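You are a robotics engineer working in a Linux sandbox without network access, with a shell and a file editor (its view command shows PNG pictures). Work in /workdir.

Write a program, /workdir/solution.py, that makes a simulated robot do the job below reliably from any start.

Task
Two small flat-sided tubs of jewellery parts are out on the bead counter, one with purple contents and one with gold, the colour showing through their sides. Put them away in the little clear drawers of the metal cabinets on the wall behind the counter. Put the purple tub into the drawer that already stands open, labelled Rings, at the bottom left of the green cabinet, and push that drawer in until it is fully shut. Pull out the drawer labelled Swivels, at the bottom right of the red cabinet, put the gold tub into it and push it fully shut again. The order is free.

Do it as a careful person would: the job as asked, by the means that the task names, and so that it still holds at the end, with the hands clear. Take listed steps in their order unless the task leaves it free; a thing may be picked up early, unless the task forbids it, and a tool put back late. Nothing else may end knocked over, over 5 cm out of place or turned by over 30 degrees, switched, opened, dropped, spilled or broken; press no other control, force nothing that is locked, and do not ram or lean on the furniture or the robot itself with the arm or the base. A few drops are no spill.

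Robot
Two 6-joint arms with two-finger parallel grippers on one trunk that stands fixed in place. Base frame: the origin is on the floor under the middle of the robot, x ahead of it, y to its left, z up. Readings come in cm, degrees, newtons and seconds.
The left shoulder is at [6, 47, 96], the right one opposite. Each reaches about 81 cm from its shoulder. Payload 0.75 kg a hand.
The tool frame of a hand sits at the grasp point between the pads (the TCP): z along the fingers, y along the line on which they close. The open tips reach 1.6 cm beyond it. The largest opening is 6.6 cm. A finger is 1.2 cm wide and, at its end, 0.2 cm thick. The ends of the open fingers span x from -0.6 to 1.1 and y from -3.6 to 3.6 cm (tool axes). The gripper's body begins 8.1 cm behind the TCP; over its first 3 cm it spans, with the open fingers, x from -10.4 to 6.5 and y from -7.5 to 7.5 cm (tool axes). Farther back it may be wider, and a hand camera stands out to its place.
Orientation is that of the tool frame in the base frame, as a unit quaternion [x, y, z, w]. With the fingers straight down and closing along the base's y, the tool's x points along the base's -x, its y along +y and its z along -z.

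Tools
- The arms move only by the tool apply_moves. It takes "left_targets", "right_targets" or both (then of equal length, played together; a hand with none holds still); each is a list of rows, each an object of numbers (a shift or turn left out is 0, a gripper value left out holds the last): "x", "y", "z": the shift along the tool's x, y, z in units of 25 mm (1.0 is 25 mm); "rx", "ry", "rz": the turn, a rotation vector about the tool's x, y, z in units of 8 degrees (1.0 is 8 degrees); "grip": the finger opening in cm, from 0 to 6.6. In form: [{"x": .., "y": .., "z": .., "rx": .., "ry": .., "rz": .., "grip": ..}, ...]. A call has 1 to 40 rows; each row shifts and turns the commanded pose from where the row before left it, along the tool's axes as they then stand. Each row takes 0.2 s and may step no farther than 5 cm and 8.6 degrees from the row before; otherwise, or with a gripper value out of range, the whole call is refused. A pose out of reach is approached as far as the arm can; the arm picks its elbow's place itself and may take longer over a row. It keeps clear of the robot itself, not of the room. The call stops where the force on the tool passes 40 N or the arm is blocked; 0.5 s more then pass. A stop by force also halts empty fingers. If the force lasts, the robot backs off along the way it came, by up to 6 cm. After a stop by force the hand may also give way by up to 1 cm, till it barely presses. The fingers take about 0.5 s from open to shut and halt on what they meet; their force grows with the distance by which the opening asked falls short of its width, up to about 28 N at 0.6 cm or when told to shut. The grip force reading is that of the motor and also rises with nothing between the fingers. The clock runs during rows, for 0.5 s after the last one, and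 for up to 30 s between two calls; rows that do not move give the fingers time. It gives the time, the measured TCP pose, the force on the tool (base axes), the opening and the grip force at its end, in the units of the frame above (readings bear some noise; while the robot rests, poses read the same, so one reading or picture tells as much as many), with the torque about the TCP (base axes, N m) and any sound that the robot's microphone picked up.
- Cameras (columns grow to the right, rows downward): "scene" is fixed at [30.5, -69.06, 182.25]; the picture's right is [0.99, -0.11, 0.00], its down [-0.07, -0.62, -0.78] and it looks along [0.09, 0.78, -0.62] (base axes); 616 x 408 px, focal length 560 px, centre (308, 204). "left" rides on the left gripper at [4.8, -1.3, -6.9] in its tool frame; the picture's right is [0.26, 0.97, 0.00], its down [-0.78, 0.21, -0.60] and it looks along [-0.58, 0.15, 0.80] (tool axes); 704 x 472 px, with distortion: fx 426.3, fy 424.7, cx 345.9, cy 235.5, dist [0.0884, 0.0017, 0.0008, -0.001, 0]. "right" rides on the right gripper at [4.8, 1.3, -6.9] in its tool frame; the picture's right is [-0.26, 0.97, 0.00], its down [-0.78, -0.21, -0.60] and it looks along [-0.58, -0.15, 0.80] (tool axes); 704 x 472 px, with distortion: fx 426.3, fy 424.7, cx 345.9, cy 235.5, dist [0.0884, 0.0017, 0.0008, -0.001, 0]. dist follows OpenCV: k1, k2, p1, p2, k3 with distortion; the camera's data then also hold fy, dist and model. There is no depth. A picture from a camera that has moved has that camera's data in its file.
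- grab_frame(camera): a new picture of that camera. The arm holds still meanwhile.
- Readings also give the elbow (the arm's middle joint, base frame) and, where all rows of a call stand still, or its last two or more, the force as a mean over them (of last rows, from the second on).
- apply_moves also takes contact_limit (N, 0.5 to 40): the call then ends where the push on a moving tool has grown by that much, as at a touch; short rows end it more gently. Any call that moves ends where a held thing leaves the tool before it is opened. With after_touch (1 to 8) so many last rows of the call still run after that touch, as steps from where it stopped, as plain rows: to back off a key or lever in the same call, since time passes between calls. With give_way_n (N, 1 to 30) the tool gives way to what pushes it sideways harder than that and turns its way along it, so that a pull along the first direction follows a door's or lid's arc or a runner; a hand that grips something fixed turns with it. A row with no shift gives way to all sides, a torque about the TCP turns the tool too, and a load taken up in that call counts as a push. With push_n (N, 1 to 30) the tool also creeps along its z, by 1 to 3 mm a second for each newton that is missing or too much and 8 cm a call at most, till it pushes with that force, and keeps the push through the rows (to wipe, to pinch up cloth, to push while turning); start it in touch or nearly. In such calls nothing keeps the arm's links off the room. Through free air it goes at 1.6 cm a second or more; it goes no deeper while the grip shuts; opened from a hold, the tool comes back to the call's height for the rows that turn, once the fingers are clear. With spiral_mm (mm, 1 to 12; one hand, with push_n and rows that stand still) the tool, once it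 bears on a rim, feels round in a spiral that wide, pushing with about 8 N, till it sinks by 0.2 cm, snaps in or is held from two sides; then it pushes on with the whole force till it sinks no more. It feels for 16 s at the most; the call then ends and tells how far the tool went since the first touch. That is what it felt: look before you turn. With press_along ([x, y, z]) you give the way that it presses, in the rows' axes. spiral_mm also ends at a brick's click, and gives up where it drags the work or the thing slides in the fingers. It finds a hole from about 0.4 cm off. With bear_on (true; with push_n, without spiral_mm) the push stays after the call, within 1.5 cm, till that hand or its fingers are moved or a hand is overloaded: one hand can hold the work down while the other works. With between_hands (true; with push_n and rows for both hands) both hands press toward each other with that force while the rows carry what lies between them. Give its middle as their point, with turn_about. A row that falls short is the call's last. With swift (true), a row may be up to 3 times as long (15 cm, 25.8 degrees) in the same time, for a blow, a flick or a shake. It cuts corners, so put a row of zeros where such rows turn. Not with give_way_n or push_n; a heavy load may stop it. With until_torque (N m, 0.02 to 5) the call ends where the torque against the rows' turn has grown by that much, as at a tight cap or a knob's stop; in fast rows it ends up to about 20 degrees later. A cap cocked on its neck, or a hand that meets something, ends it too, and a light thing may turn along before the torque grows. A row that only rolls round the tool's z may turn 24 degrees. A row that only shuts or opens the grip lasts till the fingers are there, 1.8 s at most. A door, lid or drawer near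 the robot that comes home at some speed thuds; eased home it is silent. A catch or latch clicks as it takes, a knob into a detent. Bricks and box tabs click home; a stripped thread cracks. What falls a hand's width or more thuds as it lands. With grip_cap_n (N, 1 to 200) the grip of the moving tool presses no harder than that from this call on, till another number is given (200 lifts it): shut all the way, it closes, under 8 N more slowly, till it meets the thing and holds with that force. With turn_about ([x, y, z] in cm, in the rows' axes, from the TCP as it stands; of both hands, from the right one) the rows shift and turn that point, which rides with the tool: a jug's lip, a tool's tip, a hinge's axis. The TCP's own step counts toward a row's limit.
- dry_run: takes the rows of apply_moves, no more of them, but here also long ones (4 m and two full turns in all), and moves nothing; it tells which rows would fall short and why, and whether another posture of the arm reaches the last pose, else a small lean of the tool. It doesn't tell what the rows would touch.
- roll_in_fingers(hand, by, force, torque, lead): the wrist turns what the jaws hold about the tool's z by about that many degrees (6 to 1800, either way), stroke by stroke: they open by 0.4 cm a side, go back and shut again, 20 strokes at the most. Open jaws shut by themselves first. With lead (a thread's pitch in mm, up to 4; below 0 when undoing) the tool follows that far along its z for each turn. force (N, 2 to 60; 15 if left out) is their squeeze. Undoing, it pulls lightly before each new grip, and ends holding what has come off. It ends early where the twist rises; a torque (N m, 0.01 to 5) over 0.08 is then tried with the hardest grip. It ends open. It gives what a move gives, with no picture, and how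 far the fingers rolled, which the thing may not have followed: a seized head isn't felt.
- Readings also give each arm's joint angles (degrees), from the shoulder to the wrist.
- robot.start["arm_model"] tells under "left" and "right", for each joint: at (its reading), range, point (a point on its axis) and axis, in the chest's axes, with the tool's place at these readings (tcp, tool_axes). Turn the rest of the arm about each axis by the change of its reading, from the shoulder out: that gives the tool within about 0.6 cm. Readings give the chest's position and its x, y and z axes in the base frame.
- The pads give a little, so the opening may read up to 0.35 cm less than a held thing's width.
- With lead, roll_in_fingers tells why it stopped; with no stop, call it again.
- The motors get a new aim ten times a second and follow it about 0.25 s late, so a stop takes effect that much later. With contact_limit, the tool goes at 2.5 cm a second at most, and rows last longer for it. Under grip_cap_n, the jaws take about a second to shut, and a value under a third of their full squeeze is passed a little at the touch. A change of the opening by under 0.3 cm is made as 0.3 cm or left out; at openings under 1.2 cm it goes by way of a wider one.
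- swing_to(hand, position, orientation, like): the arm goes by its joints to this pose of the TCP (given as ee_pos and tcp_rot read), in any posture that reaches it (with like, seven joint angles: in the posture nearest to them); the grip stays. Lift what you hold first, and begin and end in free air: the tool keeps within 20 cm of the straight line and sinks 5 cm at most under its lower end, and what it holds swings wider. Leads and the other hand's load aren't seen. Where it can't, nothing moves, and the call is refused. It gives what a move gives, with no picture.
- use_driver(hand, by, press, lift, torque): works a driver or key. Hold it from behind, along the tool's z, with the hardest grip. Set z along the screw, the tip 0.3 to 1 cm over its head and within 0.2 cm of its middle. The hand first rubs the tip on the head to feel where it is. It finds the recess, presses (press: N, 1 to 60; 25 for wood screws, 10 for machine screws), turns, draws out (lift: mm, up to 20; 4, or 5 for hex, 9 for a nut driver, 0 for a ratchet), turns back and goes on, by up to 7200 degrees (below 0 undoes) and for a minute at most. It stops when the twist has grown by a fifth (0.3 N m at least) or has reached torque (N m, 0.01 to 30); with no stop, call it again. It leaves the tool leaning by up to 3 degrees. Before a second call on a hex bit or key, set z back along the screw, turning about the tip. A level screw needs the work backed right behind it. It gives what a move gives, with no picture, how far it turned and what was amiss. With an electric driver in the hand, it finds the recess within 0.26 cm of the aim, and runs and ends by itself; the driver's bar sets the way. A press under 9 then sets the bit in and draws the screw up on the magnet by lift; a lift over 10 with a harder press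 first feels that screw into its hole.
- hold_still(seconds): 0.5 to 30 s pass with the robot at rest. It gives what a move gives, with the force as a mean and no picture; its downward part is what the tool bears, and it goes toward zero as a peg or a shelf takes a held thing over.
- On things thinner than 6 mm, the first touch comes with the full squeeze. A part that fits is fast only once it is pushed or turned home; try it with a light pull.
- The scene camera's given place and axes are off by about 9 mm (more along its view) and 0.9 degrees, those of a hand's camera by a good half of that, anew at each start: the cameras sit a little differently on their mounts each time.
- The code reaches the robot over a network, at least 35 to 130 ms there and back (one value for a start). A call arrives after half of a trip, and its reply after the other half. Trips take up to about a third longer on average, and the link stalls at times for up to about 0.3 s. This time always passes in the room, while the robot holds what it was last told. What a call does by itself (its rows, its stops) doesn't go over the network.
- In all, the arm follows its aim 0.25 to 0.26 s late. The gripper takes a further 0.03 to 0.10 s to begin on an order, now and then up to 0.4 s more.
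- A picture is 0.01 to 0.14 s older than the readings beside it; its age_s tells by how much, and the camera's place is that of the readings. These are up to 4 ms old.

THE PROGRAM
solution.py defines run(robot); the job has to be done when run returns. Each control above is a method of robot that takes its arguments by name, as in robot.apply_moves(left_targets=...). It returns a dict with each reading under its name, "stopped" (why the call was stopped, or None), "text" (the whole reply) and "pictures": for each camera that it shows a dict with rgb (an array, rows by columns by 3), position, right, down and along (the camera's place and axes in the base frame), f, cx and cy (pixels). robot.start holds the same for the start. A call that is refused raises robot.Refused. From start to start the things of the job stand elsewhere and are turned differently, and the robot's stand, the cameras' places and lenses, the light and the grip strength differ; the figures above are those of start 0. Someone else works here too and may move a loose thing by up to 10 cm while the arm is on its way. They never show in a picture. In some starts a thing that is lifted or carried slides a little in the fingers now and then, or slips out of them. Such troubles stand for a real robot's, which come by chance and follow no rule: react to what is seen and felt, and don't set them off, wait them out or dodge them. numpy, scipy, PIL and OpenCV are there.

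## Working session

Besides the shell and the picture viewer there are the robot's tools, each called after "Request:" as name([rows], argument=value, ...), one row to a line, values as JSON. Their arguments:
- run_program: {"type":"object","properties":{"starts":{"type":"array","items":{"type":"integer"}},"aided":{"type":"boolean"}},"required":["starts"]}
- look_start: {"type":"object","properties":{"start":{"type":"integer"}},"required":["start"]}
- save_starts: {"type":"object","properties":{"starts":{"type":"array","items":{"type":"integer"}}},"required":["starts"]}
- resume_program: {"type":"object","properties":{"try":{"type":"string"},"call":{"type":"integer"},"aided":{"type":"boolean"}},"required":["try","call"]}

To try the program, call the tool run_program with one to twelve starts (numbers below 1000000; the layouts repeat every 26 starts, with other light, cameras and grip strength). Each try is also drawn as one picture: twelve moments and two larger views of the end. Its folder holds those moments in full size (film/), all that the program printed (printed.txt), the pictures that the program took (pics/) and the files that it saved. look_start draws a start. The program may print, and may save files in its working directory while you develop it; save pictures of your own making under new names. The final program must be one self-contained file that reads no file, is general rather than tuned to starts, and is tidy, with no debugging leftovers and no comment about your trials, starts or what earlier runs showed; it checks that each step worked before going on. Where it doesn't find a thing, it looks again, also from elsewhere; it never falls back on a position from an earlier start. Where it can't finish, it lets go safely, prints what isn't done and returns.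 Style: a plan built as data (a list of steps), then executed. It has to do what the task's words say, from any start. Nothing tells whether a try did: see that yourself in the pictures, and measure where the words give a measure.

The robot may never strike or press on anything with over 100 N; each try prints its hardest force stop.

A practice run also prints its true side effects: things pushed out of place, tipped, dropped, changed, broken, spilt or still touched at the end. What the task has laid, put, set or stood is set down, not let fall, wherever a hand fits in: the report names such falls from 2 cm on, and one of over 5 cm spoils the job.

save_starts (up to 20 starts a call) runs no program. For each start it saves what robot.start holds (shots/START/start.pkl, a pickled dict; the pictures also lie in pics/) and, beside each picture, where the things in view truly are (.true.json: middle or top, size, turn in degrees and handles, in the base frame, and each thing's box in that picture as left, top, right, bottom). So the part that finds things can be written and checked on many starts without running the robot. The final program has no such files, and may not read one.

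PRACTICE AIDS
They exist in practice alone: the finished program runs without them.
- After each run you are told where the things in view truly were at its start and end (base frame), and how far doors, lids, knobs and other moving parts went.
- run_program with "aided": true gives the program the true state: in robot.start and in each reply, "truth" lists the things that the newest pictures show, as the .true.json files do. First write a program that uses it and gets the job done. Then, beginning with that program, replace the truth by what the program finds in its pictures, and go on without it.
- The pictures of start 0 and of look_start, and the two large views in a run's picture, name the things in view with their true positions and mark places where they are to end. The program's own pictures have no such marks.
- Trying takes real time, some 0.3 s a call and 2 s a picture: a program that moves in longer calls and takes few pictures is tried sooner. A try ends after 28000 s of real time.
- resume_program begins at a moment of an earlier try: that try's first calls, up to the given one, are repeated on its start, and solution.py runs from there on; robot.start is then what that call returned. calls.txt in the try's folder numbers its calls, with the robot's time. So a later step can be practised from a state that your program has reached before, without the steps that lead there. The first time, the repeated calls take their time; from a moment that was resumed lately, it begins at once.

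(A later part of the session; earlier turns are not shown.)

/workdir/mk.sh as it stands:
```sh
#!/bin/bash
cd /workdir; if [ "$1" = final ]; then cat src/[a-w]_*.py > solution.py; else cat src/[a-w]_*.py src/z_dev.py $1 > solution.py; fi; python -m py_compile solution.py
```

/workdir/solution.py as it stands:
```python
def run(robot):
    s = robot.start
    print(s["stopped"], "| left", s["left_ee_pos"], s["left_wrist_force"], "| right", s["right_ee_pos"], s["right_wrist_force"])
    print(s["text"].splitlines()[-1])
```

Request:
resume_program(try="045_start520018", call=55)

```text
start 520018: the program ran to its end; ended at 113 s after 0 calls; force stops 0; side effects: swivels drawer is still touched; picture: runs/052_start520018/film.png
truly, at the start (base frame, cm): rings tub middle [29.4, -15.7, 87.4], turned 170.0 degrees; rings compartment top [59.6, -12.8, 98.8], turned -90.0 degrees; rings drawer middle [61.4, -12.8, 100.4], slid to 11.5 (shut 0.0, open 11.5); swivels drawer middle [72.9, 1.2, 100.4], slid to 0.0 (shut 0.0, open 11.5); swivels tub middle [34.9, -6.0, 87.4], turned -103.0 degrees; swivels compartment top [71.1, 1.2, 98.8], turned -90.0 degrees; kettle lid middle [41.1, -43.5, 107.5], turned to -0.0 degrees (shut 0.0, open 82.0); kettle middle [41.0, -46.3, 97.4], turned -90.0 degrees; kettle switch middle [31.3, -48.7, 89.8], turned to 0.0 degrees (shut 0.0, open 14.0); spare jar cap middle [38.0, 61.0, 94.1], turned -90.0 degrees; spare jar middle [38.0, 61.0, 90.2], turned -90.0 degrees; kettle base middle [41.0, -43.2, 87.1], turned -90.0 degrees; sequin bowl middle [48.7, 43.0, 88.8], turned 0.0 degrees; glass gravel jar cap middle [38.0, 73.0, 94.1], turned -90.0 degrees; glass gravel jar middle [38.0, 73.0, 90.2],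 turned -90.0 degrees; sequin spoon middle [46.7, 29.0, 86.7], turned 0.0 degrees
truly, at the end (base frame, cm): rings tub middle [70.7, -12.9, 100.3], turned -84.0 degrees; rings drawer middle [72.9, -12.8, 100.4], slid to -0.0 (shut 0.0, open 11.5); swivels drawer middle [61.5, 1.2, 100.4], slid to 11.36 (shut 0.0, open 11.5); swivels tub middle [34.9, -6.0, 87.4], turned -103.0 degrees; swivels compartment top [59.7, 1.2, 98.8], turned -90.0 degrees; portion cup middle [46.7, 10.0, 89.3], turned 0.0 degrees; kettle lid middle [41.1, -43.5, 107.5], turned to -0.0 degrees (shut 0.0, open 82.0); cones tub middle [70.1, 1.2, 106.9], turned -89.0 degrees; d rings tub middle [70.1, 9.4, 100.3], turned -89.0 degrees; portion cup middle [46.7, 19.0, 89.3], turned 0.0 degrees; cones drawer middle [72.9, 1.2, 107.0], slid to -0.0 (shut 0.0, open 11.5); d rings drawer middle [72.9, 9.4, 100.4], slid to -0.0 (shut 0.0, open 11.5); tabs tub middle [70.1, 1.2, 113.5], turned -89.0 degrees; pom poms drawer middle [72.9, 9.4, 107.0], slid to 0.0 (shut 0.0, open 11.5); loops tub middle [70.1, 9.4, 113.5], turned -91.0 degrees; buckles tub middle [70.1, 17.6, 100.3], turned -86.0 degrees
truly, parts that move: rings drawer slides from 0 (shut) to 115 (open) mm: 115 at the start, -0 to 115 on the way, -0 at the end; swivels drawer slides from 0 (shut) to 115 (open) mm: 0 at the start, 0 to 113.6 on the way, 113.6 at the end; kettle lid turns from 0 (shut) to 82 (open) degrees: -0 at the start, -0 to -0 on the way, -0 at the end; kettle switch turns from 0 (shut) to 14 (open) degrees: 0 at the start, 0 to 0 on the way, 0 at the end; wax drawer slides from 0 (shut) to 115 (open) mm: 0 at the start, 0 to 0 on the way, 0 at the end; links drawer slides from 0 (shut) to 115 (open) mm: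 0 at the start, 0 to 0 on the way, 0 at the end; labels drawer slides from 0 (shut) to 115 (open) mm: 0 at the start, 0 to 0 on the way, 0 at the end; snow drawer slides from 0 (shut) to 115 (open) mm: -0 at the start, -0 to -0 on the way, -0 at the end
None | left [51.13, 0.8, 100.16] [11.7, -19.7, 0.3] | right [31.93, -46.87, 121.22] [3.4, 0.8, 2.0]
chest axes: [[1.0, 0.0, 0.0], [0.0, 1.0, 0.0001], [0.0, -0.0001, 1.0]]
```

Request:
resume_program(try="045_start520018", call=82)

```text
start 520018: the program ran to its end; ended at 150 s after 0 calls; force stops 1, the hardest at 40 N; side effects: swivels tub is still touched; picture: runs/053_start520018/film.png
truly, at the start (base frame, cm): rings tub middle [29.4, -15.7, 87.4], turned 170.0 degrees; rings compartment top [59.6, -12.8, 98.8], turned -90.0 degrees; rings drawer middle [61.4, -12.8, 100.4], slid to 11.5 (shut 0.0, open 11.5); swivels drawer middle [72.9, 1.2, 100.4], slid to 0.0 (shut 0.0, open 11.5); swivels tub middle [34.9, -6.0, 87.4], turned -103.0 degrees; swivels compartment top [71.1, 1.2, 98.8], turned -90.0 degrees; kettle lid middle [41.1, -43.5, 107.5], turned to -0.0 degrees (shut 0.0, open 82.0); kettle middle [41.0, -46.3, 97.4], turned -90.0 degrees; kettle switch middle [31.3, -48.7, 89.8], turned to 0.0 degrees (shut 0.0, open 14.0); spare jar cap middle [38.0, 61.0, 94.1], turned -90.0 degrees; spare jar middle [38.0, 61.0, 90.2], turned -90.0 degrees; kettle base middle [41.0, -43.2, 87.1], turned -90.0 degrees; sequin bowl middle [48.7, 43.0, 88.8], turned 0.0 degrees; glass gravel jar cap middle [38.0, 73.0, 94.1], turned -90.0 degrees; glass gravel jar middle [38.0, 73.0, 90.2], turned -90.0 degrees; sequin spoon middle [46.7, 29.0, 86.7], turned 0.0 degrees
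truly, at the end (base frame, cm): rings tub middle [70.7, -12.9, 100.3], turned -84.0 degrees; rings drawer middle [72.9, -12.8, 100.4], slid to -0.0 (shut 0.0, open 11.5); swivels drawer middle [61.4, 1.2, 100.4], slid to 11.45 (shut 0.0, open 11.5); swivels tub middle [58.1, 1.3, 110.9], turned -97.0 degrees; swivels compartment top [59.6, 1.2, 98.8], turned -90.0 degrees; tabs tub middle [70.1, 1.2, 113.5], turned -89.0 degrees; cones tub middle [70.1, 1.2, 106.9], turned -89.0 degrees; bugles tub middle [70.1, 1.2, 120.1], turned -92.0 degrees; loops tub middle [70.1, 9.4, 113.5], turned -91.0 degrees; tabs drawer middle [72.9, 1.2, 113.6], slid to -0.0 (shut 0.0, open 11.5); cones drawer middle [72.9, 1.2, 107.0], slid to -0.0 (shut 0.0, open 11.5); drops tub middle [70.1, 9.4, 120.1], turned -92.0 degrees; bugles drawer middle [72.9, 1.2, 120.2], slid to -0.0 (shut 0.0, open 11.5); kettle lid middle [41.1, -43.5, 107.5], turned to -0.0 degrees (shut 0.0, open 82.0); loops drawer middle [72.9, 9.4, 113.6], slid to 0.0 (shut 0.0, open 11.5); pom poms drawer middle [72.9, 9.4, 107.0], slid to 0.0 (shut 0.0, open 11.5)
truly, parts that move: rings drawer slides from 0 (shut) to 115 (open) mm: 115 at the start, -0 to 115 on the way, -0 at the end; swivels drawer slides from 0 (shut) to 115 (open) mm: 0 at the start, 0 to 114.5 on the way, 114.5 at the end; kettle lid turns from 0 (shut) to 82 (open) degrees: -0 at the start, -0 to -0 on the way, -0 at the end; kettle switch turns from 0 (shut) to 14 (open) degrees: 0 at the start, 0 to 0 on the way, 0 at the end; cones drawer slides from 0 (shut) to 115 (open) mm: -0 at the start, -0 to -0 on the way, -0 at the end; d rings drawer slides from 0 (shut) to 115 (open) mm: -0 at the start, -0 to -0 on the way, -0 at the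 end; pom poms drawer slides from 0 (shut) to 115 (open) mm: 0 at the start, 0 to 0 on the way, 0 at the end; tabs drawer slides from 0 (shut) to 115 (open) mm: -0 at the start, -0 to -0 on the way, -0 at the end
None | left [56.93, 1.01, 113.46] [-12.1, 13.2, -3.3] | right [31.86, -46.83, 121.24] [0.4, 0.0, 1.1]
stops so far: 1, the hardest at 40 N
```

Request:
resume_program(try="045_start520018", call=72)

```text
start 520018: the program ran to its end; ended at 136 s after 0 calls; force stops 1, the hardest at 40 N; side effects: none; picture: runs/054_start520018/film.png
truly, at the start (base frame, cm): rings tub middle [29.4, -15.7, 87.4], turned 170.0 degrees; rings compartment top [59.6, -12.8, 98.8], turned -90.0 degrees; rings drawer middle [61.4, -12.8, 100.4], slid to 11.5 (shut 0.0, open 11.5); swivels drawer middle [72.9, 1.2, 100.4], slid to 0.0 (shut 0.0, open 11.5); swivels tub middle [34.9, -6.0, 87.4], turned -103.0 degrees; swivels compartment top [71.1, 1.2, 98.8], turned -90.0 degrees; kettle lid middle [41.1, -43.5, 107.5], turned to -0.0 degrees (shut 0.0, open 82.0); kettle middle [41.0, -46.3, 97.4], turned -90.0 degrees; kettle switch middle [31.3, -48.7, 89.8], turned to 0.0 degrees (shut 0.0, open 14.0); spare jar cap middle [38.0, 61.0, 94.1], turned -90.0 degrees; spare jar middle [38.0, 61.0, 90.2], turned -90.0 degrees; kettle base middle [41.0, -43.2, 87.1], turned -90.0 degrees; sequin bowl middle [48.7, 43.0, 88.8], turned 0.0 degrees; glass gravel jar cap middle [38.0, 73.0, 94.1], turned -90.0 degrees; glass gravel jar middle [38.0, 73.0, 90.2], turned -90.0 degrees; sequin spoon middle [46.7, 29.0, 86.7], turned 0.0 degrees
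truly, at the end (base frame, cm): rings tub middle [70.7, -12.9, 100.3], turned -84.0 degrees; rings drawer middle [72.9, -12.8, 100.4], slid to -0.0 (shut 0.0, open 11.5); swivels drawer middle [61.4, 1.2, 100.4], slid to 11.45 (shut 0.0, open 11.5); swivels tub middle [34.9, -6.0, 87.4], turned -103.0 degrees; swivels compartment top [59.6, 1.2, 98.8], turned -90.0 degrees; kettle lid middle [41.1, -43.5, 107.5], turned to -0.0 degrees (shut 0.0, open 82.0); portion cup middle [46.7, 10.0, 89.3], turned 0.0 degrees; portion cup middle [46.7, 19.0, 89.3], turned 0.0 degrees; kettle middle [41.0, -46.3, 97.4], turned -90.0 degrees; kettle switch middle [31.3, -48.7, 89.8], turned to 0.0 degrees (shut 0.0, open 14.0); kettle base middle [41.0, -43.2, 87.1], turned -90.0 degrees; elastic drawer middle [42.8, 21.0, 65.0], slid to 0.0 (shut 0.0, open 36.0); sequin spoon middle [46.7, 29.0, 86.7], turned 0.0 degrees; berries tub middle [70.1, -45.6, 120.1], turned -87.0 degrees; cones tub middle [70.1, 1.2, 106.9], turned -89.0 degrees; d rings tub middle [70.1, 9.4, 100.3], turned -89.0 degrees
truly, parts that move: rings drawer slides from 0 (shut) to 115 (open) mm: 115 at the start, -0 to 115 on the way, -0 at the end; swivels drawer slides from 0 (shut) to 115 (open) mm: 0 at the start, 0 to 114.5 on the way, 114.5 at the end; kettle lid turns from 0 (shut) to 82 (open) degrees: -0 at the start, -0 to -0 on the way, -0 at the end; kettle switch turns from 0 (shut) to 14 (open) degrees: 0 at the start, 0 to 0 on the way, 0 at the end; cones drawer slides from 0 (shut) to 115 (open) mm: -0 at the start, -0 to -0 on the way, -0 at the end; d rings drawer slides from 0 (shut) to 115 (open) mm: -0 at the start, -0 to -0 on the way, -0 at the end; pom poms drawer slides from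 0 (shut) to 115 (open) mm: 0 at the start, 0 to 0 on the way, 0 at the end; tabs drawer slides from 0 (shut) to 115 (open) mm: -0 at the start, -0 to -0 on the way, -0 at the end
None | left [36.02, -7.28, 90.41] [15.1, -34.2, 2.3] | right [31.85, -46.86, 121.26] [0.9, -0.5, 2.5]
stops so far: 1, the hardest at 40 N
```

Request:
resume_program(try="045_start520018", call=67)

```text
start 520018: the program ran to its end; ended at 132 s after 0 calls; force stops 0; side effects: none; picture: runs/055_start520018/film.png
truly, at the start (base frame, cm): rings tub middle [29.4, -15.7, 87.4], turned 170.0 degrees; rings compartment top [59.6, -12.8, 98.8], turned -90.0 degrees; rings drawer middle [61.4, -12.8, 100.4], slid to 11.5 (shut 0.0, open 11.5); swivels drawer middle [72.9, 1.2, 100.4], slid to 0.0 (shut 0.0, open 11.5); swivels tub middle [34.9, -6.0, 87.4], turned -103.0 degrees; swivels compartment top [71.1, 1.2, 98.8], turned -90.0 degrees; kettle lid middle [41.1, -43.5, 107.5], turned to -0.0 degrees (shut 0.0, open 82.0); kettle middle [41.0, -46.3, 97.4], turned -90.0 degrees; kettle switch middle [31.3, -48.7, 89.8], turned to 0.0 degrees (shut 0.0, open 14.0); spare jar cap middle [38.0, 61.0, 94.1], turned -90.0 degrees; spare jar middle [38.0, 61.0, 90.2], turned -90.0 degrees; kettle base middle [41.0, -43.2, 87.1], turned -90.0 degrees; sequin bowl middle [48.7, 43.0, 88.8], turned 0.0 degrees; glass gravel jar cap middle [38.0, 73.0, 94.1], turned -90.0 degrees; glass gravel jar middle [38.0, 73.0, 90.2], turned -90.0 degrees; sequin spoon middle [46.7, 29.0, 86.7], turned 0.0 degrees
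truly, at the end (base frame, cm): rings tub middle [70.7, -12.9, 100.3], turned -84.0 degrees; rings drawer middle [72.9, -12.8, 100.4], slid to -0.0 (shut 0.0, open 11.5); swivels drawer middle [61.4, 1.2, 100.4], slid to 11.45 (shut 0.0, open 11.5); swivels tub middle [34.9, -6.0, 87.4], turned -103.0 degrees; swivels compartment top [59.6, 1.2, 98.8], turned -90.0 degrees; kettle lid middle [41.1, -43.5, 107.5], turned to -0.0 degrees (shut 0.0, open 82.0); portion cup middle [46.7, 10.0, 89.3], turned 0.0 degrees; portion cup middle [46.7, 19.0, 89.3], turned 0.0 degrees; kettle middle [41.0, -46.3, 97.4], turned -90.0 degrees; kettle switch middle [31.3, -48.7, 89.8], turned to 0.0 degrees (shut 0.0, open 14.0); kettle base middle [41.0, -43.2, 87.1], turned -90.0 degrees; cones tub middle [70.1, 1.2, 106.9], turned -89.0 degrees; sequin spoon middle [46.7, 29.0, 86.7], turned 0.0 degrees; d rings tub middle [70.1, 9.4, 100.3], turned -89.0 degrees; berries tub middle [70.1, -45.6, 120.1], turned -87.0 degrees; wings tub middle [70.1, -45.6, 126.7], turned -92.0 degrees
truly, parts that move: rings drawer slides from 0 (shut) to 115 (open) mm: 115 at the start, -0 to 115 on the way, -0 at the end; swivels drawer slides from 0 (shut) to 115 (open) mm: 0 at the start, 0 to 114.5 on the way, 114.5 at the end; kettle lid turns from 0 (shut) to 82 (open) degrees: -0 at the start, -0 to -0 on the way, -0 at the end; kettle switch turns from 0 (shut) to 14 (open) degrees: 0 at the start, 0 to 0 on the way, 0 at the end; cones drawer slides from 0 (shut) to 115 (open) mm: -0 at the start, -0 to -0 on the way, -0 at the end; d rings drawer slides from 0 (shut) to 115 (open) mm: -0 at the start, -0 to -0 on the way, -0 at the end; pom poms drawer slides from 0 (shut) to 115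 (open) mm: 0 at the start, 0 to 0 on the way, 0 at the end; tabs drawer slides from 0 (shut) to 115 (open) mm: -0 at the start, -0 to -0 on the way, -0 at the end
None | left [35.68, -7.37, 93.04] [-16.0, 30.0, -5.8] | right [31.85, -46.87, 121.27] [2.2, 0.6, 1.4]
chest axes: [[1.0, 0.0, 0.0], [0.0, 1.0, 0.0], [0.0, 0.0, 1.0]]
```

```bash
cd /workdir; ./mk.sh final; md5sum solution.py dev/solution_run045.py; grep -n -E "open\(|pickle|truth|import " solution.py
```

```text
cbde2d47957869189b1e12c8469c86fb  solution.py
cbde2d47957869189b1e12c8469c86fb  dev/solution_run045.py
11:import itertools
12:from collections import namedtuple
14:import cv2
15:import numpy as np
16:from scipy.spatial.transform import Rotation
```

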